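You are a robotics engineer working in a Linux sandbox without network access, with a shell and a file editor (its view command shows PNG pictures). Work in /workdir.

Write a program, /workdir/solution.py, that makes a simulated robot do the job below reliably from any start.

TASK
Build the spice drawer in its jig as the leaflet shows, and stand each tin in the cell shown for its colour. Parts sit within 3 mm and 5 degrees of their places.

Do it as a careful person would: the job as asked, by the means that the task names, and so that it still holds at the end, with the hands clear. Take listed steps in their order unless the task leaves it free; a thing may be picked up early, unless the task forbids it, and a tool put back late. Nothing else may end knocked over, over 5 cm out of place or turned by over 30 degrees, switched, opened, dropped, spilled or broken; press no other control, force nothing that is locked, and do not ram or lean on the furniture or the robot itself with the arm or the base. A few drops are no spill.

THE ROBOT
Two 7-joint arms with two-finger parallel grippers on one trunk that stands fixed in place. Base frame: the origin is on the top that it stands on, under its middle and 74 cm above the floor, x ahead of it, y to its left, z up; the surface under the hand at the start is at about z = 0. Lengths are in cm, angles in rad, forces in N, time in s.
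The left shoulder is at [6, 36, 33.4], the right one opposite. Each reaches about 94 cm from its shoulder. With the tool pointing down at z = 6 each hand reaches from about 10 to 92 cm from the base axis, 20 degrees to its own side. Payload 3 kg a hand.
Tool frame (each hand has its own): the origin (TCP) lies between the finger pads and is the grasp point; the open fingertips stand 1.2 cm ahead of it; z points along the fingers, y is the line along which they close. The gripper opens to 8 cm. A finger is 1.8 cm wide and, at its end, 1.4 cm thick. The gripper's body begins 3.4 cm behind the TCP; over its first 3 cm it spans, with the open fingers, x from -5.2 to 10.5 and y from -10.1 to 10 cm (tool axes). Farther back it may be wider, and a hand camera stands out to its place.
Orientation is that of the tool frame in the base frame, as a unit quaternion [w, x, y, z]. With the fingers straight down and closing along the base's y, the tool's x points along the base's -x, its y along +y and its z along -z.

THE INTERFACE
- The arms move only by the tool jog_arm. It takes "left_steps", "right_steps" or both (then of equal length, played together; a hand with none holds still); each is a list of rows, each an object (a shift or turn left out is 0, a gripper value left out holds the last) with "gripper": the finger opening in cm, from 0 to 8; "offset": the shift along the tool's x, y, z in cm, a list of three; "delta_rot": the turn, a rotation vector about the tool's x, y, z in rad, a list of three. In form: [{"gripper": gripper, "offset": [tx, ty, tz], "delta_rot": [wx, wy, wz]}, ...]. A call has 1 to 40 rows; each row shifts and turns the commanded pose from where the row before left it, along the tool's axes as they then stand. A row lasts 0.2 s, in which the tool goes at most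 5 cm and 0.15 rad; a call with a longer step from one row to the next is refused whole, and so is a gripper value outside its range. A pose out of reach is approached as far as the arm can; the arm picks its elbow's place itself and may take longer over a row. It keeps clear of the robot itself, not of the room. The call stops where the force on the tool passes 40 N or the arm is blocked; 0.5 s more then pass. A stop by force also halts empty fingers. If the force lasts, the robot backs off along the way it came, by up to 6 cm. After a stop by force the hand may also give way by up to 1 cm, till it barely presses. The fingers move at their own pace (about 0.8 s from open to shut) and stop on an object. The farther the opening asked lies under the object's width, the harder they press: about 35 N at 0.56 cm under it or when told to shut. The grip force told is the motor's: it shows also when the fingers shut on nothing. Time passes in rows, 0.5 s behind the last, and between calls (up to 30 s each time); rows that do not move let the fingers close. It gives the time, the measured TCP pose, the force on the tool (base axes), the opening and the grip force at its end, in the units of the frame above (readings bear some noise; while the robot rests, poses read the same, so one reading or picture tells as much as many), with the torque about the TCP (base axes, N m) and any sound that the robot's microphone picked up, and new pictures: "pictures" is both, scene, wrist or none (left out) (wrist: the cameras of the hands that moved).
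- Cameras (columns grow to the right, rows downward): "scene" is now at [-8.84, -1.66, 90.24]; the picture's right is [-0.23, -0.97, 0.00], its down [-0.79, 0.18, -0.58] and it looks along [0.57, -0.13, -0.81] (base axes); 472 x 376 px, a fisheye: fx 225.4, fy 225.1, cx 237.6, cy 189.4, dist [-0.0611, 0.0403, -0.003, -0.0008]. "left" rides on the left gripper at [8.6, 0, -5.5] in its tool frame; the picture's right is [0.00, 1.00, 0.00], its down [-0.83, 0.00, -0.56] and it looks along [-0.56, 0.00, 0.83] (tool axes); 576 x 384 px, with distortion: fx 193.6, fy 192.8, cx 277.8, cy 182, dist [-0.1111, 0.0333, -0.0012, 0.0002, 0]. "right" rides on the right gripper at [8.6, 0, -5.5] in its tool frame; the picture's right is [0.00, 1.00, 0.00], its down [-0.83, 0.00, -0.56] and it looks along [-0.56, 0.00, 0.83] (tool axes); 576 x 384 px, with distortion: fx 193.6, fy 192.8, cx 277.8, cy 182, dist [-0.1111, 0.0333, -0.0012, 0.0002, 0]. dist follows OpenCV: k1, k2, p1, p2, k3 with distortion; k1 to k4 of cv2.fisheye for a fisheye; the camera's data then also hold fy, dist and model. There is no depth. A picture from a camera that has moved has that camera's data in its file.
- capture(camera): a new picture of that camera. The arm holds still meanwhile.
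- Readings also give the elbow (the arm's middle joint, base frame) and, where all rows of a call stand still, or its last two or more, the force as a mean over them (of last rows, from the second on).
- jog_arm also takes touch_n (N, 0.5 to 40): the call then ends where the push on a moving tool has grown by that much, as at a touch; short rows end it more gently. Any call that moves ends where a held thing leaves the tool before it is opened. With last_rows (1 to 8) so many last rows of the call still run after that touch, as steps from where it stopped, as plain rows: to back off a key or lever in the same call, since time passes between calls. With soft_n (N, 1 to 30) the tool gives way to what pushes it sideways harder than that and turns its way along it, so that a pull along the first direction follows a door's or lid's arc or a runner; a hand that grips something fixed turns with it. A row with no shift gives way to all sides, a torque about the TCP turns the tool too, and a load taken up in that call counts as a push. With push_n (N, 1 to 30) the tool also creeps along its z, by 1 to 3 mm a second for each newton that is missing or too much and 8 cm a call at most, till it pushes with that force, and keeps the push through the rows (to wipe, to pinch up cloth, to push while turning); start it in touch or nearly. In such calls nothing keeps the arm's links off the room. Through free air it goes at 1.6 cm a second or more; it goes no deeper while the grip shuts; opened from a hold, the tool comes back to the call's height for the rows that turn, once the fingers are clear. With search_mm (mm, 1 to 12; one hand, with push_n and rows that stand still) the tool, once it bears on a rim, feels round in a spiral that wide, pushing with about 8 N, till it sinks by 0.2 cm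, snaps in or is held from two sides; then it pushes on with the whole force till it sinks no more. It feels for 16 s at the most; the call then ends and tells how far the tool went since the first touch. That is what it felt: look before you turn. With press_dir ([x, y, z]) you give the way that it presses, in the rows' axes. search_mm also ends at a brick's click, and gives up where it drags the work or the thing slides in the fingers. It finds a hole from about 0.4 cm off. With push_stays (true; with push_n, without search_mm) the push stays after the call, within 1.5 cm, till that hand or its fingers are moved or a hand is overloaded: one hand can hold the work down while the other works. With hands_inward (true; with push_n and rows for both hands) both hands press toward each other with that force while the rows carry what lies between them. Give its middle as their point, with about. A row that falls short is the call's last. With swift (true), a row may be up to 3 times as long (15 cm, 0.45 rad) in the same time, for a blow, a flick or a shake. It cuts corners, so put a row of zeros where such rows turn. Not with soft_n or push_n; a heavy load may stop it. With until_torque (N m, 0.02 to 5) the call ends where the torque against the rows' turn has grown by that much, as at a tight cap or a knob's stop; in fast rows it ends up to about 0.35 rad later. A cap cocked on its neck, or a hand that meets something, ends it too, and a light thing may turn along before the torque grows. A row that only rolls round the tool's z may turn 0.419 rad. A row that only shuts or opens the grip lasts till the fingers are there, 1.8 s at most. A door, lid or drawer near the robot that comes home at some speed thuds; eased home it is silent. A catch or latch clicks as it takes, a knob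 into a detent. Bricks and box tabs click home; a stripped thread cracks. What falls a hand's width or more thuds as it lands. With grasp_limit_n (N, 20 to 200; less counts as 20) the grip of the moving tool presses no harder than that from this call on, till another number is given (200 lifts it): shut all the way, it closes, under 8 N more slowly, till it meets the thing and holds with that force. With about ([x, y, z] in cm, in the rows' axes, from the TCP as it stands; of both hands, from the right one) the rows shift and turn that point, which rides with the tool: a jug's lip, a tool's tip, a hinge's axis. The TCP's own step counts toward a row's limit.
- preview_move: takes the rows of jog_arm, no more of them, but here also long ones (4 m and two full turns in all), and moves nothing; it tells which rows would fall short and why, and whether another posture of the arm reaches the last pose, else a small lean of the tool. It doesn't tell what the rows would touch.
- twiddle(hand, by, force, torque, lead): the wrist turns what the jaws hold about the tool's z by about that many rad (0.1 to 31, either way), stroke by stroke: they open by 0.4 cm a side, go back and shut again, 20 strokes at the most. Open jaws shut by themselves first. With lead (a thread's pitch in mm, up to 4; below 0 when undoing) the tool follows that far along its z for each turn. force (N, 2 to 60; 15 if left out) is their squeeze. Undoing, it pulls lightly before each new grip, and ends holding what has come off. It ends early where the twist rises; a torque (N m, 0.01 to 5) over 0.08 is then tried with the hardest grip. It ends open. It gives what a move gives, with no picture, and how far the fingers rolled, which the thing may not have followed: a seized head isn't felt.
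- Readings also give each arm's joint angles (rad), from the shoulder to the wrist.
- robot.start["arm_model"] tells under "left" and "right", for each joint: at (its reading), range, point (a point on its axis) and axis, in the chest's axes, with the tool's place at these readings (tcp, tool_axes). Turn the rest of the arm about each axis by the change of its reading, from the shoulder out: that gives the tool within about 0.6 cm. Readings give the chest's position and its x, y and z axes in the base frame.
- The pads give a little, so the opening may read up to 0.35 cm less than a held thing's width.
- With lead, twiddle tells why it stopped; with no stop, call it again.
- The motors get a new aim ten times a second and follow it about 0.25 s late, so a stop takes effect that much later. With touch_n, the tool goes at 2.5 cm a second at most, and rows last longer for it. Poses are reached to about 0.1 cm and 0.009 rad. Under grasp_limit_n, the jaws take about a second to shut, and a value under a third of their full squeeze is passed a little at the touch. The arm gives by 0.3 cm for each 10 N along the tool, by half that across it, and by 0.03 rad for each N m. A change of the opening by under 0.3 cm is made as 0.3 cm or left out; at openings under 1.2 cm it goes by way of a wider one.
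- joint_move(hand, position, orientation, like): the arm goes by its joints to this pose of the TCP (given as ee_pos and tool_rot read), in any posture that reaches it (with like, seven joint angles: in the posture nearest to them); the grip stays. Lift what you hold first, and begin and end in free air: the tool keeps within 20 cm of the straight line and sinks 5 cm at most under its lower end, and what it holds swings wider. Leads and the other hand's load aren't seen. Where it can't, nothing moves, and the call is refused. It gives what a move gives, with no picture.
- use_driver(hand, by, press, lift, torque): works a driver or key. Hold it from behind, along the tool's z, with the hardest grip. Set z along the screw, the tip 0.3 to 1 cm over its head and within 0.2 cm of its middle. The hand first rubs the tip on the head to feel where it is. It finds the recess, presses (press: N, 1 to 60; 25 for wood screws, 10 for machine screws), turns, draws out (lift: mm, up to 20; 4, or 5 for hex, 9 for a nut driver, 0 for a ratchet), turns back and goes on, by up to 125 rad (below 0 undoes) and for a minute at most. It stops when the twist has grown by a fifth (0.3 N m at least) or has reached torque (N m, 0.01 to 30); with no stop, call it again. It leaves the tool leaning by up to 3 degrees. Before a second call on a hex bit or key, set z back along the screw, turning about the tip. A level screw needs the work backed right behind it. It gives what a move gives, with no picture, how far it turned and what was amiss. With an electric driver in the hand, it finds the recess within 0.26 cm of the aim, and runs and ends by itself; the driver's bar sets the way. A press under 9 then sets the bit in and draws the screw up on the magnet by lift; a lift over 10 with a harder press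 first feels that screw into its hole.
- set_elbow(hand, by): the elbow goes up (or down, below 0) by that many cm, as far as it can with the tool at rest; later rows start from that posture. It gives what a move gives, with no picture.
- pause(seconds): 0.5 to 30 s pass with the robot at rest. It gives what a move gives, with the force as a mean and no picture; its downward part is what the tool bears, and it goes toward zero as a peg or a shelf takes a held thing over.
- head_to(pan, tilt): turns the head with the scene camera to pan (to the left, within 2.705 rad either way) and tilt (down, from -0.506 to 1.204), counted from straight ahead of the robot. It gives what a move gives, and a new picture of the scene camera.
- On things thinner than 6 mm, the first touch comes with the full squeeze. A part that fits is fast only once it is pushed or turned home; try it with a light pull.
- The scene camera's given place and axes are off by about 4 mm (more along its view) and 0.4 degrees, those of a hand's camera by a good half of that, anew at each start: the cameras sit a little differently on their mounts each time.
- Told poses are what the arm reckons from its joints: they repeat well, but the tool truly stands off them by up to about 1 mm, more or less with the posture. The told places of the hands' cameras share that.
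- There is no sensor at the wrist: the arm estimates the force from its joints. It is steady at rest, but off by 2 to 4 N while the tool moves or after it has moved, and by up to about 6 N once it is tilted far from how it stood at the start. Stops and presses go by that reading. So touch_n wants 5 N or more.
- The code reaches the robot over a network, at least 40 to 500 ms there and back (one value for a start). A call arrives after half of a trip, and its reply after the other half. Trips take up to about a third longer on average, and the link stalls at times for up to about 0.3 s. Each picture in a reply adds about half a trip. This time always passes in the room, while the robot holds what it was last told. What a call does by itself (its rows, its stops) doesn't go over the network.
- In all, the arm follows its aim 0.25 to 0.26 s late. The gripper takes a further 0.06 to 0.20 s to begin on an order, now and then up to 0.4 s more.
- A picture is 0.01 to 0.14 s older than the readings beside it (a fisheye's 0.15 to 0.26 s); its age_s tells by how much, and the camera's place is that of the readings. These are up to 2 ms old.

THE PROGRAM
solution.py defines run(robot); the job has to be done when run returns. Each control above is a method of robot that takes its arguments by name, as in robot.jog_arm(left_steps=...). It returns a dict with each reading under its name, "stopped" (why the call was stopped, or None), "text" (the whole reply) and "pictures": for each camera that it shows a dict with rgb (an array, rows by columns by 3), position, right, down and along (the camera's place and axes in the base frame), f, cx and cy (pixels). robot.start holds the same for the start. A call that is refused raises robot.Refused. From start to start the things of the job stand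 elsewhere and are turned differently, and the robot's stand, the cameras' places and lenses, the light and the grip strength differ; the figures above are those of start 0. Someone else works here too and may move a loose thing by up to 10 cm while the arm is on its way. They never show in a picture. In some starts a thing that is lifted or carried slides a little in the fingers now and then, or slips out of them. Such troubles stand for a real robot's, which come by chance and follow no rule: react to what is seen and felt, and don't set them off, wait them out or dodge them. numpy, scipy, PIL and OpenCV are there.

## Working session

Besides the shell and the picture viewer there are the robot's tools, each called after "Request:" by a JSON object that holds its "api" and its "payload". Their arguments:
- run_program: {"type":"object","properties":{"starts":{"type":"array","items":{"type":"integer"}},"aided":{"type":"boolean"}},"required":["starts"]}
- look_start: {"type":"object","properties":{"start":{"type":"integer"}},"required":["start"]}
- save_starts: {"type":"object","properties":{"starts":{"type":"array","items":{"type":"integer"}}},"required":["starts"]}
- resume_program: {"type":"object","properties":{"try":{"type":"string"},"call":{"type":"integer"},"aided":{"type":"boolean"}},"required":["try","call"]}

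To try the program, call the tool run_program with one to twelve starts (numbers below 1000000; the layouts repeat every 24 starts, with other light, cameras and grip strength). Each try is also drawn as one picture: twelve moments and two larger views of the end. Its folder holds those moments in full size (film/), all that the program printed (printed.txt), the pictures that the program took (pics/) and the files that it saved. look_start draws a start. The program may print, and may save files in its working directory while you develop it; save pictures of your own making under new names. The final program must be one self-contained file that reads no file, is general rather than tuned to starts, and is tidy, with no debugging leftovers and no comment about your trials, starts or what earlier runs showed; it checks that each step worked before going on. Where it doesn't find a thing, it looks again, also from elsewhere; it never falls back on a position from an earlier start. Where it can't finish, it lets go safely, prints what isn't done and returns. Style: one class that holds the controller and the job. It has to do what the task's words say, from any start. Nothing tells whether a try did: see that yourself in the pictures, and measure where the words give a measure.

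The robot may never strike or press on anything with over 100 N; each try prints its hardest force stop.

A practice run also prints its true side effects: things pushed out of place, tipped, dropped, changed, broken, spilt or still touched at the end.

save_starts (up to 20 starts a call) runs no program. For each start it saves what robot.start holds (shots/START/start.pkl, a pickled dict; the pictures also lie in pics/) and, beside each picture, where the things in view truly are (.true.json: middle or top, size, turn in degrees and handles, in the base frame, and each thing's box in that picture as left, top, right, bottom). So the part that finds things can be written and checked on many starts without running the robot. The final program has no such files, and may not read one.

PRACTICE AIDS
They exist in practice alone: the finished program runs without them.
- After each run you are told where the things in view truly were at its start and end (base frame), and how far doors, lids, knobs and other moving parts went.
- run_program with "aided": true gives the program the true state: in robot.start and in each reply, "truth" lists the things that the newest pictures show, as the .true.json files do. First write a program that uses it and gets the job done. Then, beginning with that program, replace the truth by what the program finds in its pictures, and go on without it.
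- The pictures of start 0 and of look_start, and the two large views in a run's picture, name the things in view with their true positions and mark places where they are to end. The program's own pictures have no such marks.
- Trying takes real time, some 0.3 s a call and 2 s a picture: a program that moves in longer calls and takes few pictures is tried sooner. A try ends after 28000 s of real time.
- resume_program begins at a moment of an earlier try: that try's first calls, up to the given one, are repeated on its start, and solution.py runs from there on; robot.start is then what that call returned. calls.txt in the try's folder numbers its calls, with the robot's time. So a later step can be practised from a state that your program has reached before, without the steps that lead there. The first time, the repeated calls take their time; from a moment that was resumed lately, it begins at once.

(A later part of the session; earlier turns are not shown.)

```bash
cd /workdir && ls && wc -l src/*.py dev/*.py && cat src/a_head.py src/b_vision.py
```

```text
dev
mk.sh
pics
runs
shots
solution.py
src
start0
tmp
    53 src/a_head.py
   288 src/b_vision.py
   110 src/c_kit.py
    86 src/d_tins.py
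    30 src/e_leaflet.py
   119 src/f_arms.py
    96 src/f_fallen.py
   603 src/g_job.py
    16 dev/c1.py
    31 dev/collect.py
    14 dev/drops.py
    63 dev/e1.py
   190 dev/e2.py
   117 dev/e3.py
   151 dev/e4.py
    29 dev/e5.py
    16 dev/e6.py
    36 dev/e7.py
    17 dev/e8.py
    32 dev/e9.py
     5 dev/ed.py
    11 dev/f1.py
    21 dev/f2.py
    20 dev/f3.py
    13 dev/f4.py
    17 dev/f5.py
    23 dev/f6.py
    74 dev/ft.py
    21 dev/g1.py
    33 dev/g2.py
    28 dev/g3.py
    16 dev/g4.py
    32 dev/gather.py
    17 dev/h1.py
    15 dev/h2.py
    25 dev/h3.py
    17 dev/h4.py
    23 dev/k1.py
     6 dev/k2.py
    18 dev/k3.py
     8 dev/k4.py
    13 dev/k5.py
    14 dev/k6.py
    24 dev/k7.py
    11 dev/k8.py
    14 dev/k9.py
    42 dev/kin.py
    11 dev/lg.py
    67 dev/lib.py
    18 dev/m1.py
    16 dev/m2.py
    23 dev/m3.py
     8 dev/m4.py
    28 dev/m5.py
    10 dev/m6.py
    12 dev/m7.py
    15 dev/mont.py
    42 dev/mv.py
    22 dev/n1.py
     7 dev/n2.py
    14 dev/n3.py
    39 dev/n4.py
    25 dev/n5.py
    14 dev/o1.py
    12 dev/o2.py
    19 dev/oracle.py
     7 dev/p1.py
    16 dev/p2.py
    24 dev/p3.py
    13 dev/plot.py
    34 dev/rp.py
    13 dev/s1.py
    10 dev/selfie.py
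    10 dev/sh.py
    14 dev/sites.py
    74 dev/spy.py
     3 dev/t0.py
     5 dev/tins_only.py
    15 dev/tr.py
    28 dev/viz.py
    22 dev/x1.py
  3348 total
"""Build the spice drawer in its jig and stand the tins in their cells. Lengths in cm, angles in rad."""
import re
from itertools import islice, product
from types import SimpleNamespace as Record

import cv2
import numpy as np
from scipy.ndimage import gaussian_filter1d, maximum_filter, uniform_filter1d
from scipy.optimize import linear_sum_assignment
from scipy.spatial import cKDTree
from scipy.spatial.transform import Rotation


# ---------------------------------------------------------------- poses (4 x 4 matrices)

def pose(place=(0, 0, 0), turn=(0, 0, 0)):
    T = np.eye(4)
    T[:3, :3] = cv2.Rodrigues(np.array(turn, float))[0]
    T[:3, 3] = place
    return T


def inverse(T):
    S = np.eye(4)
    S[:3, :3] = T[:3, :3].T
    S[:3, 3] = -T[:3, :3].T @ T[:3, 3]
    return S


def carry(T, points):
    return np.asarray(points, float) @ T[:3, :3].T + T[:3, 3]


def turn_of(T):
    return Rotation.from_matrix(T[:3, :3]).as_rotvec()


def yaw_of(T):
    return float(np.arctan2(-T[0, 1], T[1, 1]))


def wrap(angle):
    return (angle + np.pi) % (2 * np.pi) - np.pi


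def downward(place=(0, 0, 0), yaw=0.0, pitch=0.0, roll=0.0):
    """Tool pose with the fingers down. A positive pitch tips them away from the camera's side, a roll to the left."""
    return pose(place, (0, 0, yaw)) @ pose(turn=(roll, 0, 0)) @ pose(turn=(0, np.pi - pitch, 0))


def shifted(T, by):
    return pose(by) @ T


# ---------------------------------------------------------------- shapes, and frames that carry them

def within(points, boxes):
    p = points[..., None, :]
    return ((p > boxes[:, :, 0]) & (p < boxes[:, :, 1])).all(-1).any(-1)


def merged_blocks(full, planes):
    """A few boxes that cover the full cells of a grid."""
    left, blocks = full.copy(), []
    while left.any():
        low = np.argwhere(left)[0]
        high = low + 1
        for a in range(3):
            while high[a] < full.shape[a] and full[tuple(map(slice, low, high + np.eye(3, dtype=int)[a]))].all():
                high[a] += 1
        left[tuple(map(slice, low, high))] = False
        blocks.append([(planes[a][low[a]], planes[a][high[a]]) for a in range(3)])
    return np.array(blocks)


def make_shape(solids, cuts=(), vague=(), spacing=0.2):
    """Boxes (x0, x1, y0, y1, z0, z1) less some cuts: the solid blocks, and points along the edges.

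    Tiny edges, and those inside the vague boxes, are only roughly known and are left out."""
    solids, cuts, vague = (np.sort(np.array(b, float).reshape(-1, 3, 2)) for b in (solids, cuts, vague))
    planes = [np.unique(np.r_[solids, cuts][:, a].round(3)) for a in range(3)]
    centres = np.stack(np.meshgrid(*[(p[1:] + p[:-1]) / 2 for p in planes], indexing='ij'), -1)
    full = within(centres, solids) & ~within(centres, cuts)
    points, axes, lines = [], [], []
    for a in range(3):
        b, c = (a + 1) % 3, (a + 2) % 3
        cells = np.pad(full, 1).transpose(a, b, c)[1:-1]
        corner = cells[:, 1:, 1:] ^ cells[:, :-1, 1:] ^ cells[:, 1:, :-1] ^ cells[:, :-1, :-1]
        for j, k in zip(*np.nonzero(corner.any(0))):
            for low, high in planes[a][np.flatnonzero(np.diff(np.r_[0, corner[:, j, k], 0]))].reshape(-1, 2):
                p = np.empty((max(3, int((high - low) / spacing) - 1), 3))
                p[:, a] = np.linspace(low, high, len(p) + 2)[1:-1]
                p[:, b], p[:, c] = planes[b][j], planes[c][k]
                p = p[~within(p, vague) & (high - low > 0.2)]
                points.append(p)
                axes.append(np.tile(np.eye(3)[a], (len(p), 1)))
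                lines.append(np.full(len(p), len(lines)))
    points, axes, lines = map(np.concatenate, (points, axes, lines))
    return Record(blocks=merged_blocks(full, planes), points=points, axes=axes, lines=lines)


def crosswise(shape):
    """The shape without the edges that run along its x."""
    keep = np.abs(shape.axes[:, 0]) < 0.9
    return Record(blocks=shape.blocks, points=shape.points[keep], axes=shape.axes[keep], lines=shape.lines[keep])


def make_play(sigma=0.0):
    """How far a frame stands off its supposed pose (shift, turn), and how far it may."""
    return Record(off=np.zeros(6), sigma=np.zeros(6) + sigma)


def make_frame(local, parent=None, play=None, shape=None):
    return Record(local=local, parent=parent, play=play or make_play(), shape=shape)


def relative(frame):
    return frame.local @ pose(frame.play.off[:3], frame.play.off[3:])


def world(frame):
    return world(frame.parent) @ relative(frame) if frame.parent else relative(frame)


def rebase(frame, sigma=None):
    """Take the frame's present pose as its supposed one."""
    frame.local, frame.play.off = relative(frame), np.zeros(6)
    if sigma is not None:
        frame.play.sigma = np.zeros(6) + sigma


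def chain(frame):
    return [frame] + chain(frame.parent) if frame else []


def hides(body, eye, points):
    """Which of the points the body hides from the eye."""
    back = inverse(world(body))
    eye = carry(back, eye)
    way = carry(back, points) - eye
    way[np.abs(way) < 1e-9] = 1e-9
    slabs = (body.shape.blocks + [0.01, -0.01] - eye[:, None]) / way[:, None, :, None]
    enter, leave = slabs.min(-1).max(-1), slabs.max(-1).min(-1)
    return ((enter < leave) & (leave > 0) & (enter < 1)).any(1)


# ---------------------------------------------------------------- pictures

def told_pose(picture):
    T = pose(picture['position'])
    T[:3, :3] = Rotation.from_matrix(np.c_[picture['right'], picture['down'], picture['along']]).as_matrix()
    return T


def make_view(picture, camera, tool=None):
    """A picture with its camera's frame, the bodies to match in it, and the screens that only stand in the way."""
    return Record(rgb=picture['rgb'].astype(np.float32), camera=camera, tool=tool, bodies=[],
                  screens=[tool] if tool else [], fisheye=picture.get('model') == 'fisheye',
                  focal=np.array([picture['f'], picture.get('fy', picture['f'])]),
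                  centre=np.array([picture['cx'], picture['cy']]), dist=np.array(picture['dist'], float))


def eye_of(view):
    return world(view.camera)[:3, 3]


def project(view, points):
    x, y, z = np.moveaxis(carry(inverse(world(view.camera)), points), -1, 0)
    if view.fisheye:
        r = np.hypot(x, y) + 1e-9
        angle = np.minimum(np.arctan2(r, z), 1.5)
        gain = angle * np.polyval(np.r_[view.dist[::-1], 1], angle ** 2) / r
        return np.stack([x * gain, y * gain], -1) * view.focal + view.centre
    k1, k2, p1, p2, k3 = view.dist
    z = np.maximum(z, 0.2 * np.hypot(x, y) + 1e-6)
    x, y = x / z, y / z
    r2 = x * x + y * y
    gain = 1 + r2 * (k1 + r2 * (k2 + r2 * k3))
    return np.stack([x * gain + 2 * p1 * x * y + p2 * (r2 + 2 * x * x),
                     y * gain + 2 * p2 * x * y + p1 * (r2 + 2 * y * y)], -1) * view.focal + view.centre


def sample(image, pixels):
    """The image's values at an array of pixel places."""
    flat = pixels.reshape(-1, 2).astype(np.float32)
    grid = np.pad(flat, ((0, 1024 - len(flat) % 1024), (0, 0))).reshape(-1, 1024, 2)
    values = cv2.remap(image, grid, None, cv2.INTER_LINEAR, borderMode=cv2.BORDER_REPLICATE)
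    return values.reshape(-1, image.shape[2])[:len(flat)].reshape(*pixels.shape[:-1], image.shape[2])


def in_picture(view, pixels):
    inside = ((pixels > 4) & (pixels < np.array(view.rgb.shape[1::-1]) - 5)).all(-1)
    if view.fisheye:
        inside &= np.linalg.norm((pixels - view.centre) / view.focal, axis=-1) < 0.98
    return inside


def sees(view, points):
    seen, eye = in_picture(view, project(view, points)), eye_of(view)
    for body in view.bodies + view.screens:
        seen[seen] = ~hides(body, eye, points[seen])
    return seen


def edge_normals(view, points, axes):
    """Where edge points lie in the picture, and the direction across the edge there."""
    pixels = project(view, points)
    along = project(view, points + 0.01 * axes) - pixels
    along /= np.linalg.norm(along, axis=-1, keepdims=True) + 1e-12
    return pixels, along[..., ::-1] * [1, -1]


def visible_edges(view, gap=2.5, pitch=5):
    """For each body the edge points in sight that no like edge runs close to: points, directions, line numbers."""
    found = []
    for body in view.bodies:
        T = world(body)
        points, axes = carry(T, body.shape.points), body.shape.axes @ T[:3, :3].T
        rays = points - eye_of(view)
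        broadside = np.abs((rays * axes).sum(1)) < 0.96 * np.linalg.norm(rays, axis=1)
        index = np.flatnonzero(sees(view, points) & broadside)
        found.append((index, *edge_normals(view, points[index], axes[index])))
    pixels, normals = (np.concatenate([f[i] for f in found]) for i in (1, 2))
    i, j = cKDTree(pixels).query_pairs(gap + 2.5, output_type='ndarray').T
    apart = np.abs(((pixels[j] - pixels[i]) * normals[i]).sum(1))
    close = (apart > 0.7) & (apart < gap) & (np.abs((normals[i] * normals[j]).sum(1)) > 0.9)
    alone = ~np.isin(np.arange(len(pixels)), np.r_[i[close], j[close]])
    edges = []
    for body, (index, pixels, _) in zip(view.bodies, found):
        keep, alone = alone[:len(index)], alone[len(index):]
        cells = np.c_[body.shape.lines[index], pixels // pitch][keep]
        index = index[keep][np.unique(cells, axis=0, return_index=True)[1]]
        edges.append((body.shape.points[index], body.shape.axes[index], body.shape.lines[index]))
    return edges


def snap(view, pixels, normals, reach):
    """The offset along each normal to the likeliest colour step, and how far to trust it (0 to 1)."""
    steps = np.arange(-reach - 3, reach + 3.01, 0.5)
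    normals = normals[:, None, None]
    across = pixels[:, None, None] + normals * steps[:, None, None]
    strip = sample(view.rgb, across + normals[..., ::-1] * [1, -1] * np.array([[-1.5], [0], [1.5]])).mean(2)
    slope = 2 * np.linalg.norm(gaussian_filter1d(strip, 1.6, axis=1, order=1, mode='nearest'), axis=-1)
    clear = slope / (0.025 * strip.mean((1, 2)) + 1.5)[:, None]
    peak = (slope >= np.roll(slope, 1, 1)) & (slope >= np.roll(slope, -1, 1)) & (np.abs(steps) <= reach)
    best = (peak * np.sqrt(clear) * np.exp(-(steps / reach) ** 2)).argmax(1).clip(1, len(steps) - 2)
    row = np.arange(len(pixels))
    before, top, after = (slope[row, best + k] for k in (-1, 0, 1))
    offset = steps[best] + 0.25 * ((after - before) / np.maximum(2 * top - before - after, 1e-6)).clip(-1, 1)
    return offset, peak[row, best] * ((clear[row, best] - 0.6) / 2).clip(0, 1)


def slopes_of(view, blur):
    """The picture's colour gradients, in units of what just shows as an edge."""
    image = cv2.GaussianBlur(view.rgb, (0, 0), blur)
    unit = (0.025 * cv2.GaussianBlur(image.mean(-1), (0, 0), 3) + 1.5)[..., None] * 8 / max(blur, 1)
    return [cv2.Sobel(image, cv2.CV_32F, a, 1 - a) / unit for a in (1, 0)]


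def support(view, points, axes, slopes):
    """For each edge point whether the picture shows an edge there that runs its way (1) or across it (-1)."""
    pixels, normals = edge_normals(view, points, axes)
    du, dv = (sample(s, pixels) for s in slopes)
    across = np.linalg.norm(du * normals[..., :1] + dv * normals[..., 1:], axis=-1)
    along = np.linalg.norm(du * normals[..., 1:] - dv * normals[..., :1], axis=-1)
    return in_picture(view, pixels) * (across - along) / (np.hypot(across, along) + 1)


def grid(*ranges):
    return np.stack(np.meshgrid(*ranges, indexing='ij'), -1).reshape(-1, len(ranges)).astype(float)


def span(half, step):
    return np.arange(-round(half / step), round(half / step) + 1) * step


def search(views, body, offsets, blur=1.3, handle=None, sigma=1000.0):
    """Move the body, by its own frame or one that carries it, by that one of the offsets (shift, turn) at which its
    edges show best. Offsets beyond sigma need clear evidence."""
    handle = handle or body
    T, turns = world(handle), Rotation.from_rotvec(offsets[:, 3:]).as_matrix().transpose(0, 2, 1)
    inner, total = inverse(T) @ world(body), -0.4 * np.log1p(((offsets / sigma) ** 2).sum(1))
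    for view in views:
        points, axes, lines = next(e for b, e in zip(view.bodies, visible_edges(view, 1, 7)) if b is body)
        points, axes, slopes = carry(inner, points), axes @ inner[:3, :3].T, slopes_of(view, blur)
        for part in np.array_split(np.arange(len(offsets)), 1 + len(offsets) * len(points) // 300000):
            total[part] += support(view, carry(T, points @ turns[part] + offsets[part, None, :3]),
                                   axes @ turns[part] @ T[:3, :3].T, slopes) @ np.bincount(lines)[lines] ** -0.5
    best = offsets[total.argmax()]
    rebase(handle)
    handle.local = handle.local @ pose(best[:3], best[3:])
    return total.max()


def fit(views, plays, reaches=(4, 3, 2)):
    """Adjust the plays till the bodies' edges lie on those in the views. Leaves each body's share of found edges."""
    plays = list({id(play): play for play in plays}.values())
    slots = {id(play): slice(6 * k, 6 * k + 6) for k, play in enumerate(plays)}
    prior = np.concatenate([np.maximum(play.sigma, 1e-6) for play in plays]) ** -2.0
    for reach in reaches:
        matches = []
        for view in views:
            for body, (points, axes, lines) in zip(view.bodies, visible_edges(view)):
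                body.hits = []
                if len(points):
                    T = world(body)
                    pixels, normals = edge_normals(view, carry(T, points), axes @ T[:3, :3].T)
                    offset, trust = snap(view, pixels, normals, reach)
                    crowd = 1 + np.bincount(lines)[lines] / 6
                    matches.append((view, body, points, pixels + normals * offset[:, None], normals, trust, crowd))
        for last in (False, False, True):
            H, g = np.diag(prior), -prior * np.concatenate([play.off for play in plays])
            for view, body, points, goals, normals, trust, crowd in matches:
                points = carry(world(body), points)
                pixels = project(view, points)
                miss = ((goals - pixels) * normals).sum(1)
                rate = ((project(view, points + 0.001 * np.eye(3)[:, None]) - pixels) * normals).sum(-1).T / 0.001
                J = np.zeros((len(points), len(prior)))
                for sign, frames in ((1, chain(body)), (-1, chain(view.camera))):
                    for frame in (f for f in frames if id(f.play) in slots):
                        T = world(frame)
                        J[:, slots[id(frame.play)]] += sign * np.c_[
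                            rate @ T[:3, :3] @ pose(turn=-frame.play.off[3:])[:3, :3],
                            np.cross(points - T[:3, 3], rate) @ T[:3, :3]]
                weight = 2 * trust / crowd / (1 + (miss / (0.35 * reach)) ** 2)
                H += J.T @ (J * weight[:, None])
                g += J.T @ (weight * miss)
                if last:
                    body.hits.extend((np.abs(miss) < 1.2) & (trust > 0.15))
            step = np.linalg.solve(H, g)
            for play in plays:
                play.off += step[slots[id(play)]]
    spread = np.sqrt(np.diag(np.linalg.inv(H)))
    for play in plays:
        play.error = spread[slots[id(play)]]


def found_share(*bodies):
    hits = [hit for body in bodies for hit in body.hits]
    return sum(hits) / max(len(hits), 15)
```

```bash
cd /workdir && cat src/c_kit.py src/d_tins.py
```

```text
# ---------------------------------------------------------------- the kit
# The jig's frame lies on the table under the middle of the drawer front's inner face, x towards the back.
# A board's frame lies in the middle of its lower edge, x along it.

STRAIGHT_IN = [(0, -0.25, 0), (0, -1.25, 0)]
ONE_END_FIRST = [(-0.25, 0.05, 0.012), (-0.25, -0.35, 0.025), (0.12, -0.35, 0.025), (0.12, -0.75, 0), (0, -1.25, 0)]


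def mirrored(*boxes):
    return list(boxes) + [(x0, x1, -y1, -y0, z0, z1) for x0, x1, y0, y1, z0, z1 in boxes]


def notches(places, y0, y1, z0, z1, half=0.35):
    return [(x - half, x + half, y0, y1, z0, z1) for x in places]


def divider_shape(half, slots, chamfered, mouth):
    """A divider whose top is chamfered to that distance on both sides of some places."""
    return make_shape([(-half, half, -0.3, 0.3, 0, 3.6)], slots + notches(chamfered, -0.3, 0.3, 3.45, 3.6, mouth),
                      vague=notches(np.add.outer(chamfered, (-mouth, mouth)).ravel(), -1, 1, 3.4, 3.5, 0.05))


def side_shape(inner):
    return make_shape([(-9.6, 10.4, -0.6, 0.6, 0, 5.2), (-10.4, -9.6, -0.3, 0.3, 0, 5.2)],
                      notches((-4.3, 1.7, 8), 0, 0.6 * inner, 0, 5.2),
                      vague=[(7.4, 8.6, -1, 1, -1, 6), (-11, -9.61, -1, 1, -1, 6)])


def joined(a, b):
    return Record(lines=np.r_[a.lines, b.lines + a.lines.max() + 1],
                  **{key: np.r_[getattr(a, key), getattr(b, key)] for key in ('blocks', 'points', 'axes')})


def make_board(name, shape, racked, place, yaw=0.0, grip=0.0, entries=((6.0, 0),), way_in=STRAIGHT_IN, drop=0.0):
    """A board with its places in rack and drawer, and how it is handled.

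    grip: where along it the fingers go. entries: the heights of its foot at which it meets slots, each with a shift
    along it that keeps its shoulder free. way_in: its shifts along and down, and its tilts, from just over a slot on.
    drop: how far over the floor the hand must leave it to stay off the drawer's front."""
    low, high = shape.blocks[:, :, 0].min(0), shape.blocks[:, :, 1].max(0)
    return Record(name=name, shape=shape, half=high[0], thick=high[1] - low[1], height=high[2],
                  racked=pose((*racked, RACK_FLOOR)), seated=pose((*place, FLOOR), (0, 0, yaw)),
                  grip=grip, entries=entries, way_in=way_in, drop=drop, frame=None, done=False)


def make_boards():
    """The boards in the order of the leaflet."""
    across, groove_and_fork = -np.pi / 2, ((FRONT_TOP, 0.25), (3.7, -0.02))
    return [make_board('left side', LEFT_SIDE, (7.1, 21.5), (9.6, 15.3), grip=-1.0, entries=groove_and_fork),
            make_board('right side', RIGHT_SIDE, (7.1, 25.2), (9.6, -15.3), grip=-1.0, entries=groove_and_fork),
            make_board('back', BACK, (7.5, 28.9), (17.6, 0), across, way_in=ONE_END_FIRST),
            make_board('rear long divider', LONG, (7.5, 32.6), (11.3, 0), across, way_in=ONE_END_FIRST),
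            make_board('front long divider', LONG, (7.5, 36.3), (5.3, 0), across, way_in=ONE_END_FIRST, drop=1.3)] + [
        make_board(f'short divider {k + 1}', SHORT, racked, (10.65, 6 * k - 9), grip=2.15, entries=((6.0, -0.1), (2.6, 0)))
        for k, racked in enumerate([(15.9, 40), (15.9, 43.7), (-1, 40), (-1, 43.7)])]


FLOOR, RACK_FLOOR, FRONT_TOP = 0.8, 0.6, 8.2
SLOTS = (-9, -3, 3, 9)
DRAWER = joined(make_shape([(0, 18.25, -15.9, 15.9, 0, FLOOR), (-1.6, 0, -17.5, 17.5, 0, FRONT_TOP)],
                           mirrored((-0.83, 0, 14.95, 15.65, FLOOR, FRONT_TOP))),
                make_shape([(-2.07, -1.6, -17.5, 17.5, 0, FRONT_TOP)]))
FIXTURES = make_shape([(-7.5, 22.5, 19.5, 45.5, 0, 2.1), (-5.5, -2.07, -2, 2, 2, 6)]
                      + mirrored((18.1, 21.5, 13.6, 17.2, 0, 3.6)), spacing=50)
LEFT_SIDE, RIGHT_SIDE = side_shape(-1), side_shape(1)
BACK = make_shape([(-14.7, 14.7, -0.6, 0.6, 0, 5.2), (-15.25, 15.25, -0.3, 0.3, 0, 5.2)],
                  notches(SLOTS, -0.6, -0.05, 0, 5.2),
                  vague=[(14.6, 16, -1, 1, -1, 6), (-16, -14.6, -1, 1, -1, 6)])
LONG = divider_shape(15.23, notches(SLOTS, -0.3, 0.3, 1.77, 3.6), SLOTS, 0.5)
SHORT = divider_shape(6.7, notches((-5.35, 0.65), -0.3, 0.3, 0, 1.83), (-6.7, 6.7), 0.15)


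def gripper_shape(opening):
    """What of the hand shows in its own camera, a little enlarged, in the tool's frame."""
    half = opening / 2
    return make_shape([(-3.4, 3.4, -10.2, 10.2, -9, -3.3)] + mirrored(
        (-1.1, 1.1, half - 0.02, half + 1.6, -1.2, 1.4), (-1.25, 1.25, half + 0.2, half + 2.3, -2.2, -1.2),
        (-1.25, 1.25, half + 0.2, half + 2.9, -3.3, -2.2)), spacing=50)


def colour_steps(view, points):
    """The colour steps along rows of points in the tool's frame, each scaled to under 1."""
    image = np.log(cv2.GaussianBlur(view.rgb, (0, 0), 0.8) + 12)
    steps = 30 * np.diff(sample(image, project(view, carry(world(view.tool), points))), axis=-2)
    return steps / (np.linalg.norm(steps, axis=-1, keepdims=True) + 1)


def top_marks(board, view):
    """How the top of a held board shows in the hand's camera, along two rows."""
    ends = carry(relative(board.frame), grid((-board.half - 0.15, board.half + 0.15), [0], [board.height]))
    eye, top = relative(view.camera)[:3, 3], ends[:, 2].mean()
    xs = eye[0] - (top - eye[2]) * np.tan(np.arange(-0.15, 1.27, 0.005))
    xs = xs[(xs > ends[:, 0].min()) & (xs < ends[:, 0].max())]
    points = np.array([grid(xs, [side * board.thick], [top]) for side in (-0.3, 0.3)])
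    return Record(points=points, steps=colour_steps(view, points), slid=0.0)


def slip_of(marks, view):
    """How a board has moved in the fingers since its marks were noted: along, down, and in tilt."""
    slips = grid(span(0.5, 0.05), span(0.7, 0.1) + 0.4, span(0.24, 0.01))
    x, y, z = np.moveaxis(marks.points, -1, 0)
    scores = -0.03 * np.log1p(((slips / (0.1, 0.05, 0.02)) ** 2).sum(1))
    for part in np.array_split(np.arange(len(slips)), 20):
        along, down, tilt = slips[part].T[:, :, None, None]
        c, s = np.cos(tilt), np.sin(tilt)
        steps = colour_steps(view, np.stack([along + c * x + s * z, y + 0 * c, down + c * z - s * x], -1))
        scores[part] += (steps * marks.steps).sum(-1).clip(0).sum((1, 2)) / (marks.steps ** 2).sum()
    return slips[scores.argmax()]


# ---------------------------------------------------------------- tins

TIN_TOP, TIN_RADIUS, CAP_RADIUS = 6.9, 2.3, 1.9


def ring(radius, z, angles):
    return np.c_[radius * np.cos(angles), radius * np.sin(angles), np.full(len(angles), z)]


def tin_shape(step):
    """The edges that a tin shows to an eye in the direction of its x: rims, neck ring and outline."""
    points, axes = [], []
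    for radius, z, half in ((CAP_RADIUS - 0.03, TIN_TOP, 3.1), (TIN_RADIUS, 0, 1.0)):
        for angles in np.array_split(span(half, step / radius), round(half * 1.3)):
            points.append(ring(radius, z, angles))
            axes.append(ring(1, 0, angles + np.pi / 2))
    for radius, z, half in ((TIN_RADIUS, 2.5, 1.9), (CAP_RADIUS, 6.05, 0.5)):
        for y in (-radius, radius):
            points.append(grid([0], [y], z + span(half, step)))
            axes.append(np.tile([0, 0, 1.0], (len(points[-1]), 1)))
    blocks = [[(-r * a, r * a), (-r * b, r * b), (0.05, top)] for r, top in ((TIN_RADIUS, 4.7), (CAP_RADIUS, 6.85))
              for a, b in ((0.88, 0.35), (0.35, 0.88), (0.67, 0.67))]
    lines = np.repeat(np.arange(len(points)), [len(p) for p in points])
    return Record(points=np.concatenate(points), axes=np.concatenate(axes), lines=lines, blocks=np.array(blocks))


TIN, ROUGH_TIN = tin_shape(0.2), tin_shape(0.9)
TIN_SURFACE = np.concatenate([ring(radius, z, span(3, 0.3)) for radius, z in (
    (TIN_RADIUS, 3.5), (TIN_RADIUS, 4.8), (CAP_RADIUS, 6), (CAP_RADIUS, TIN_TOP), (0.8, TIN_TOP))])


def facing(view, tin):
    """The tin as a body for this view."""
    x, y, _ = carry(inverse(world(tin)), eye_of(view))
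    return make_frame(pose(turn=(0, 0, np.arctan2(y, x))), tin, shape=TIN)


def turned_to(eye, feet, vectors):
    """Vectors of the tin's shape, turned as the eye sees them on a tin at each of these feet."""
    way = eye[:2] - feet[:, :2]
    c, s = (way / np.linalg.norm(way, axis=1, keepdims=True).clip(1e-6)).T[:, :, None]
    x, y, z = vectors.T
    return np.stack([c * x - s * y, s * x + c * y, z + 0 * c], -1)


def tin_scores(view, feet):
    """How well a tin standing at each foot point would suit the picture; nan where its cap is out of sight."""
    eye, slopes = eye_of(view), slopes_of(view, 1.0)
    seen = np.flatnonzero(np.all([sees(view, feet + p) for p in ring(2, TIN_TOP, np.arange(4) * np.pi / 2)], 0))
    scores = np.full(len(feet), np.nan)
    rim = ROUGH_TIN.points[:, 2] == TIN_TOP
    for part in np.array_split(seen, 1 + len(seen) // 8000):
        points = turned_to(eye, feet[part], ROUGH_TIN.points) + feet[part, None]
        shown = support(view, points, turned_to(eye, feet[part], ROUGH_TIN.axes), slopes)
        slant = (np.linalg.norm(eye[:2] - feet[part, :2], axis=1) / (eye[2] - 3) * 1.5).clip(0, 1) / 2
        scores[part] = shown[:, rim].mean(1) * (1 - slant) + shown[:, ~rim].mean(1) * slant
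    return scores



def tin_map(views, xs, ys):
    """A grid of foot points, and how well a tin at each would suit all these views."""
    feet = grid(xs, ys, [0])
    scores = np.array([tin_scores(view, feet) for view in views]).reshape(len(views), len(xs), len(ys))
    seen = ~np.isnan(scores)
    scores = maximum_filter(np.nan_to_num(scores), (1, 3, 3))
    return feet, cv2.GaussianBlur(((scores * seen).sum(0) + 0.15) / (seen.sum(0) + 1), (0, 0), 0.7).ravel()


def peaks(feet, scores, count):
    """The best few foot points, no two closer than tins can stand, with their scores."""
    scores, found = scores.copy(), []
    for _ in range(count):
        found.append((feet[scores.argmax()], scores.max()))
        scores[np.linalg.norm(feet - found[-1][0], axis=1) < 4.4] = -1
    return found


def tin_colour(view, tin):
    """The median colour of the unlabelled bands of a tin's side, or nan where too little of them shows."""
    angles = span(0.8, 0.1)
    points = carry(world(facing(view, tin)), np.concatenate(
        [ring(TIN_RADIUS + 0.05, z, angles) for z in (0.6, 3.9, 4.2)] + [ring(CAP_RADIUS + 0.05, 6.1, angles)]))
    points = points[sees(view, points)]
    return np.median(sample(view.rgb, project(view, points)), 0) if len(points) > 25 else np.full(3, np.nan)
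```

```bash
cd /workdir && cat src/e_leaflet.py src/f_arms.py src/f_fallen.py
```

```text
# ---------------------------------------------------------------- the leaflet
# It leans back behind the jig. Its last panel shows the drawer from above, a coloured disc in each cell.

PAGE = make_shape([(0, 0.2, -21.1, 21.1, 0.35, 30.9)], spacing=0.5)
PAGE_LEAN = 0.52
PANEL = np.array([0, -10.1, 5.2])
CELLS = [(x, y) for x in (14.3, 8.3) for y in (12, 6, 0, -6, -12)]


def disc_colours(view, page):
    """The colour that the panel shows in each cell, sampled where the grid of discs is most colourful."""
    discs = PANEL + [(0, 0.273 * y, 0.28 * (x - 8.4)) for x, y in CELLS]
    spots = grid([0], span(0.9, 0.06), span(1.1, 0.06))[:, None, None] + discs[:, None] + ring(0.3, 0, range(6))[:, ::-1]
    colours = sample(view.rgb, project(view, carry(world(page), spots))).mean(2)
    logs = np.log(colours + 12)
    return colours[(logs - logs.mean(2, keepdims=True)).var(1).sum(1).argmax()]


def tints(colours):
    """From the colours of some things in some views (nan if unseen): their tints, free of each view's cast."""
    logs = np.log(np.array(colours, float) + 12)
    casts = np.zeros((len(logs), 1, 3))
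    for _ in range(10):
        own = np.nanmean(logs - casts, 0)
        casts = np.nanmean(logs - own, 1, keepdims=True)
    own -= own.mean(0)
    light = own.mean(1, keepdims=True)
    return np.c_[(own - light) / (np.std(own - light) + 0.01), 0.5 * light / (np.std(light) + 0.1)]


# ---------------------------------------------------------------- arms, and ways for them

CRUISE = 17.0
MOUNT_ERROR = (0.17, 0.17, 0.17, 0.003, 0.003, 0.003)
ARM_ERROR = (0.05, 0.05, 0.05, 0.0015, 0.0015, 0.0015)
ARM_JITTER = (0.01, 0.01, 0.01, 0.0004, 0.0004, 0.0004)


def make_hand(start, name):
    model, tool = start['arm_model'][name], pose(start[name + '_ee_pos'])
    tool[:3, :3] = Rotation.from_matrix(np.transpose(model['tool_axes'])).as_matrix()
    told = inverse(tool) @ told_pose(start['pictures'][name])
    return Record(name=name, side=1 if name == 'left' else -1, load=None, parked=False, told=told,
                  mount=make_frame(told, play=make_play(MOUNT_ERROR)),
                  shoulder=np.add(model['point'][0], start['chest position'])[:2])


def hand_room(opening):
    """The boxes that a hand and its wrist fill, in the tool's frame."""
    half = opening / 2
    body = [(-3.2, 3.2, -10.3, 10.3, -16, -3.4), (-5.4, 10.8, -2.2, 2.2, -11, -4), (-5.5, 5.5, -5.5, 5.5, -28, -11)]
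    fingers = mirrored((-0.9, 0.9, half, half + 1.5, -1.2, 1.2), (-1.1, 1.1, half, half + 2.8, -3.4, -1.2))
    return np.reshape(body + fingers, (-1, 3, 2))


def bounds(points):
    return np.c_[points.min(0), points.max(0)]


def surface(blocks, spacing=1.5):
    """Points all over the tops and sides of some boxes."""
    clouds = []
    for block in blocks:
        points = grid(*[np.linspace(low, high, int((high - low) / spacing) + 2) for low, high in block])
        clouds.append(points[(points == block[:, 1]).any(1) | (points[:, :2] == block[:2, 0]).any(1)])
    return np.concatenate(clouds)


def column(foot, top, radius):
    return np.concatenate([ring(radius, 0, span(3, 0.4)) + centre for centre in np.linspace(foot, top, 12)])


def clearance(cloud, room, T):
    """The gap between a cloud of points and the boxes of a room at that pose."""
    points = carry(inverse(T), cloud[np.abs(cloud - T[:3, 3]).max(1) < 30])[:, None]
    gaps = np.maximum(np.maximum(room[:, :, 0] - points, points - room[:, :, 1]), 0)
    return np.linalg.norm(gaps, axis=-1).min(initial=10)


def polar(hand, T):
    """A tool pose about the hand's shoulder: radius, bearing, height, yaw off the bearing, pitch, roll."""
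    x, y = T[:2, 3] - hand.shoulder
    bearing, middle = np.arctan2(y, x), -hand.side * np.pi / 4
    return np.array([np.hypot(x, y), bearing, T[2, 3], middle + wrap(yaw_of(T) - bearing - middle),
                     np.arctan2(-T[2, 0], -T[2, 2]), np.arcsin(T[2, 1].clip(-1, 1))])


def from_polar(hand, radius, bearing, z, yaw=0.0, pitch=0.0, roll=0.0):
    x, y = hand.shoulder + radius * np.array([np.cos(bearing), np.sin(bearing)])
    return downward((x, y, z), yaw + bearing, pitch, roll)


def strain(hand, T):
    """How awkward a pose is, by the wrist's place and twist: 0 at ease, about 1 at the arm's limits."""
    wrist, twist = carry(T, (0, 0, -20.7)), abs(polar(hand, T)[3] * hand.side + 0.5)
    own = np.linalg.norm(wrist - (*hand.shoulder, 33.4))
    other, mast = (np.linalg.norm(wrist[:2] - place) for place in (hand.shoulder * (1, -1), 0))
    return twist / 20 + max((35 - own) / 9, (own - 70) / 9, (33 - other) / 13, (17 - mast) / 7, (3 - wrist[0]) / 6,
                            (twist - 1.7) / 1.1, 0)


def sweep(hand, stops):
    """Closely spaced poses through some polar ones."""
    poses = []
    for a, b in zip(stops, stops[1:]):
        count = int(np.ceil(np.linalg.norm((b - a) / (4, 4 / max(a[0], b[0]), 4, 0.13, 0.13, 0.13))))
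        poses += [from_polar(hand, *stop) for stop in np.linspace(a, b, count + 1)[1:]]
    return poses


def porch(hand, stop):
    """For a polar pose between the two arms' feet: the one in front of the robot by which it is entered and left."""
    T = from_polar(hand, *stop)
    x, y, _ = T[:3, 3]
    return polar(hand, shifted(T, (28 - x, np.clip(y, -10, 10) - y, 0))) if x < 20 and abs(y) < 30 else stop


def ways(hand, start, goal, room, cloud, height=CRUISE):
    """Ways up, around the shoulder and down again on which the room stays clear of the cloud."""
    a, b = polar(hand, start), polar(hand, goal)
    for z, radius in product((height, height + 8, 40), (None, 48, 36, 60)):
        over_a, over_b = (np.r_[p[:2], max(p[2], z), p[3:]] for p in (a, b))
        out_a, out_b = (porch(hand, p) for p in (over_a, over_b)) if apart(start, goal)[0] > 6 else (over_a, over_b)
        inner = [np.r_[radius, p[1:4], 0, 0] for p in (out_a, out_b) if radius]
        across = sweep(hand, [over_a, out_a, *inner, out_b, over_b])
        margin = min([1.2] + [clearance(cloud, room, T) - 0.1 for T in across[:1] + across[-1:]])
        if margin > 0 and all(clearance(cloud, room, T) > margin for T in across):
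            yield sweep(hand, [a, over_a]) + across + sweep(hand, [over_b, b])[:-1] + [goal]


def rows_through(poses, step=4.5, turn=0.14):
    """The rows of jog_arm that lead from the first pose through the others, each making up for the last's rounding."""
    rows, reached = [], poses[0]
    for a, b in zip(poses, poses[1:]):
        change = inverse(a) @ b
        shift, spin = change[:3, 3], turn_of(change)
        count = int(max(np.linalg.norm(shift) / step, np.linalg.norm(spin) / turn)) + 1
        for part in np.linspace(0, 1, count + 1)[1:]:
            change = inverse(reached) @ a @ pose(part * shift, part * spin)
            rows.append({'offset': change[:3, 3].round(2).tolist(), 'delta_rot': turn_of(change).round(3).tolist()})
            reached = reached @ pose(*rows[-1].values())
    return rows


def apart(A, B):
    """How far two poses differ: in place, and in turn."""
    return np.linalg.norm(A[:3, 3] - B[:3, 3]), np.linalg.norm(turn_of(inverse(A) @ B))


# ---------------------------------------------------------------- a board that has fallen

def straight_runs(view, centre, length, count=130):
    """The clearest straight edges around a place: for each, where the rays to its ends pass the place's height."""
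    slopes, plane = slopes_of(view, 1.0), grid(span(18, 1), span(15, 0.1), [0])
    frames = np.array([pose(centre, (0, 0, angle)) for angle in np.arange(0, np.pi, 0.03)])
    shown = np.array([support(view, carry(T, plane), T[:3, 0], slopes).reshape(37, -1) for T in frames])
    shown = uniform_filter1d(shown, length + 1, axis=1, mode='constant')
    shown = (shown * (shown == maximum_filter(shown, (5, 2 * length + 1, 3), mode='wrap'))).reshape(len(frames), -1)
    return [carry(frames[k // len(plane)], plane[k % len(plane)] + np.outer((-length / 2, length / 2), (1, 0, 0)))
            for k in np.argsort(-shown.ravel())[:count]]


def lines_in_space(views, centre, length):
    """Straight edges that all these views agree on, as pairs of ends, the clearest first."""
    middle, slope = grid(np.arange(1.0, 11, 0.2), np.sinh(span(1.9, 0.21))).T
    heights, parts = np.c_[middle - slope, middle + slope][..., None], np.linspace(0, 1, 8)[:, None]
    slopes, lines = [slopes_of(view, 1.2) for view in views], []
    for view in views:
        eye = eye_of(view)
        for run in straight_runs(view, centre, length):
            ends = eye + (run - eye) * (heights - eye[2]) / (centre[2] - eye[2])
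            ways = ends[:, 1:] - ends[:, :1]
            scores = sum(support(other, ends[:, :1] + parts * ways, ways / length, s).mean(1)
                         for other, s in zip(views, slopes) if other is not view)
            lines.append((scores.max(), ends[scores.argmax()]))
    return [ends for _, ends in sorted(lines, key=lambda line: -line[0])]


def each(poses, points):
    """The points carried by each of the poses."""
    return points @ poses[:, :3, :3].transpose(0, 2, 1) + poses[:, None, :3, 3]


def plank_scores(views, board, poses, xs):
    """For each pose of a board how well a stretch of it suits the views: long edges that show, plain faces between."""
    scores, half, axes = np.zeros(len(poses)), board.thick / 2, poses[:, None, :3, 0]
    for view in views:
        _, y, z = ((eye_of(view) - poses[:, :3, 3])[:, None] @ poses[:, :3, :3])[:, 0].T
        for side, up in product((-1, 1), (0, 1)):
            shown = support(view, each(poses, grid(xs, [side * half], [up * board.height])), axes, view.slopes).mean(1)
            scores += (shown - 0.1) * ((side * y > half) | (z > board.height if up else z < 0))
        for side in (-1, 1):
            face = each(poses, grid(xs, [side * half], np.linspace(0.6, board.height - 0.6, 5)))
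            marks = np.linalg.norm(np.concatenate([sample(s, project(view, face)) for s in view.slopes], -1), axis=-1)
            scores -= 2 * (marks ** 2 / (marks ** 2 + 9)).mean(1) * (side * y / np.hypot(y, z) * 2).clip(0, 1)
    return scores / len(views)


def inside(frames, points, margin=0.0):
    """Which of the points lie in one of these bodies, or that near to it."""
    return np.any([within(carry(inverse(world(f)), points), f.shape.blocks + [-margin, margin]) for f in frames], 0)


def planks_along(views, board, lines, solids, count=8):
    """The likeliest poses of a board with one of these lines as a long edge, whichever way round it lies."""
    rolls = np.array([pose(turn=(roll, 0, 0)) @ pose((0, side * board.thick / 2, 0))
                      for roll in np.arange(0, 2 * np.pi, 0.08) for side in (-1, 1)])
    core, found = grid((-4, 0, 4), [0], np.linspace(0.25, board.height - 0.25, 4)), []
    for a, b in lines:
        x, y, z = b - a
        poses = pose((a + b) / 2, (0, 0, np.arctan2(y, x))) @ pose(turn=(0, -np.arctan2(z, np.hypot(x, y)), 0)) @ rolls
        points = each(poses, core)
        clashes = (inside(solids, points, -0.05) | (points[..., 2] < 0)).mean(1)
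        scores = plank_scores(views, board, poses, span(4.5, 1.3)) - 4 * clashes
        found.append((scores.max(), poses[scores.argmax()]))
    return sorted(found, key=lambda entry: -entry[0])[:count]


def ways_round(board, T):
    """The four poses in which a board fills the same room."""
    middle = pose((0, 0, board.height / 2))
    return [T @ middle @ pose(turn=turn) @ inverse(middle) for turn in np.r_[np.zeros((1, 3)), np.pi * np.eye(3)]]


def match_board(views, board, T, reach):
    """A frame for the board that has its long edges about where they are in that pose, with a measure of its merit."""
    frame = make_frame(T, play=make_play((0, 0.2, 0.2, 0.06, 0.02, 0.02)), shape=board.shape)
    for view in views:
        view.bodies = [frame]
    fit(views, [frame.play], (3, 2))
    rebase(frame, (0.2, 0.2, 0.2, 0.04, 0.02, 0.02))
    tried = []
    for frame.local in ways_round(board, frame.local):
        ends = make_frame(pose(), frame, shape=crosswise(board.shape))
        for view in views:
            view.bodies = [ends]
        tried.append((search(views, ends, grid(span(reach, 0.1), [0], [0], [0], [0], [0]), 1.0, frame), frame.local))
    frame.local = max(tried, key=lambda entry: entry[0])[1]
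    for view in views:
        view.bodies = [frame]
    fit(views, [frame.play])
    rebase(frame)
    return frame, [t[0] for t in tried]
```

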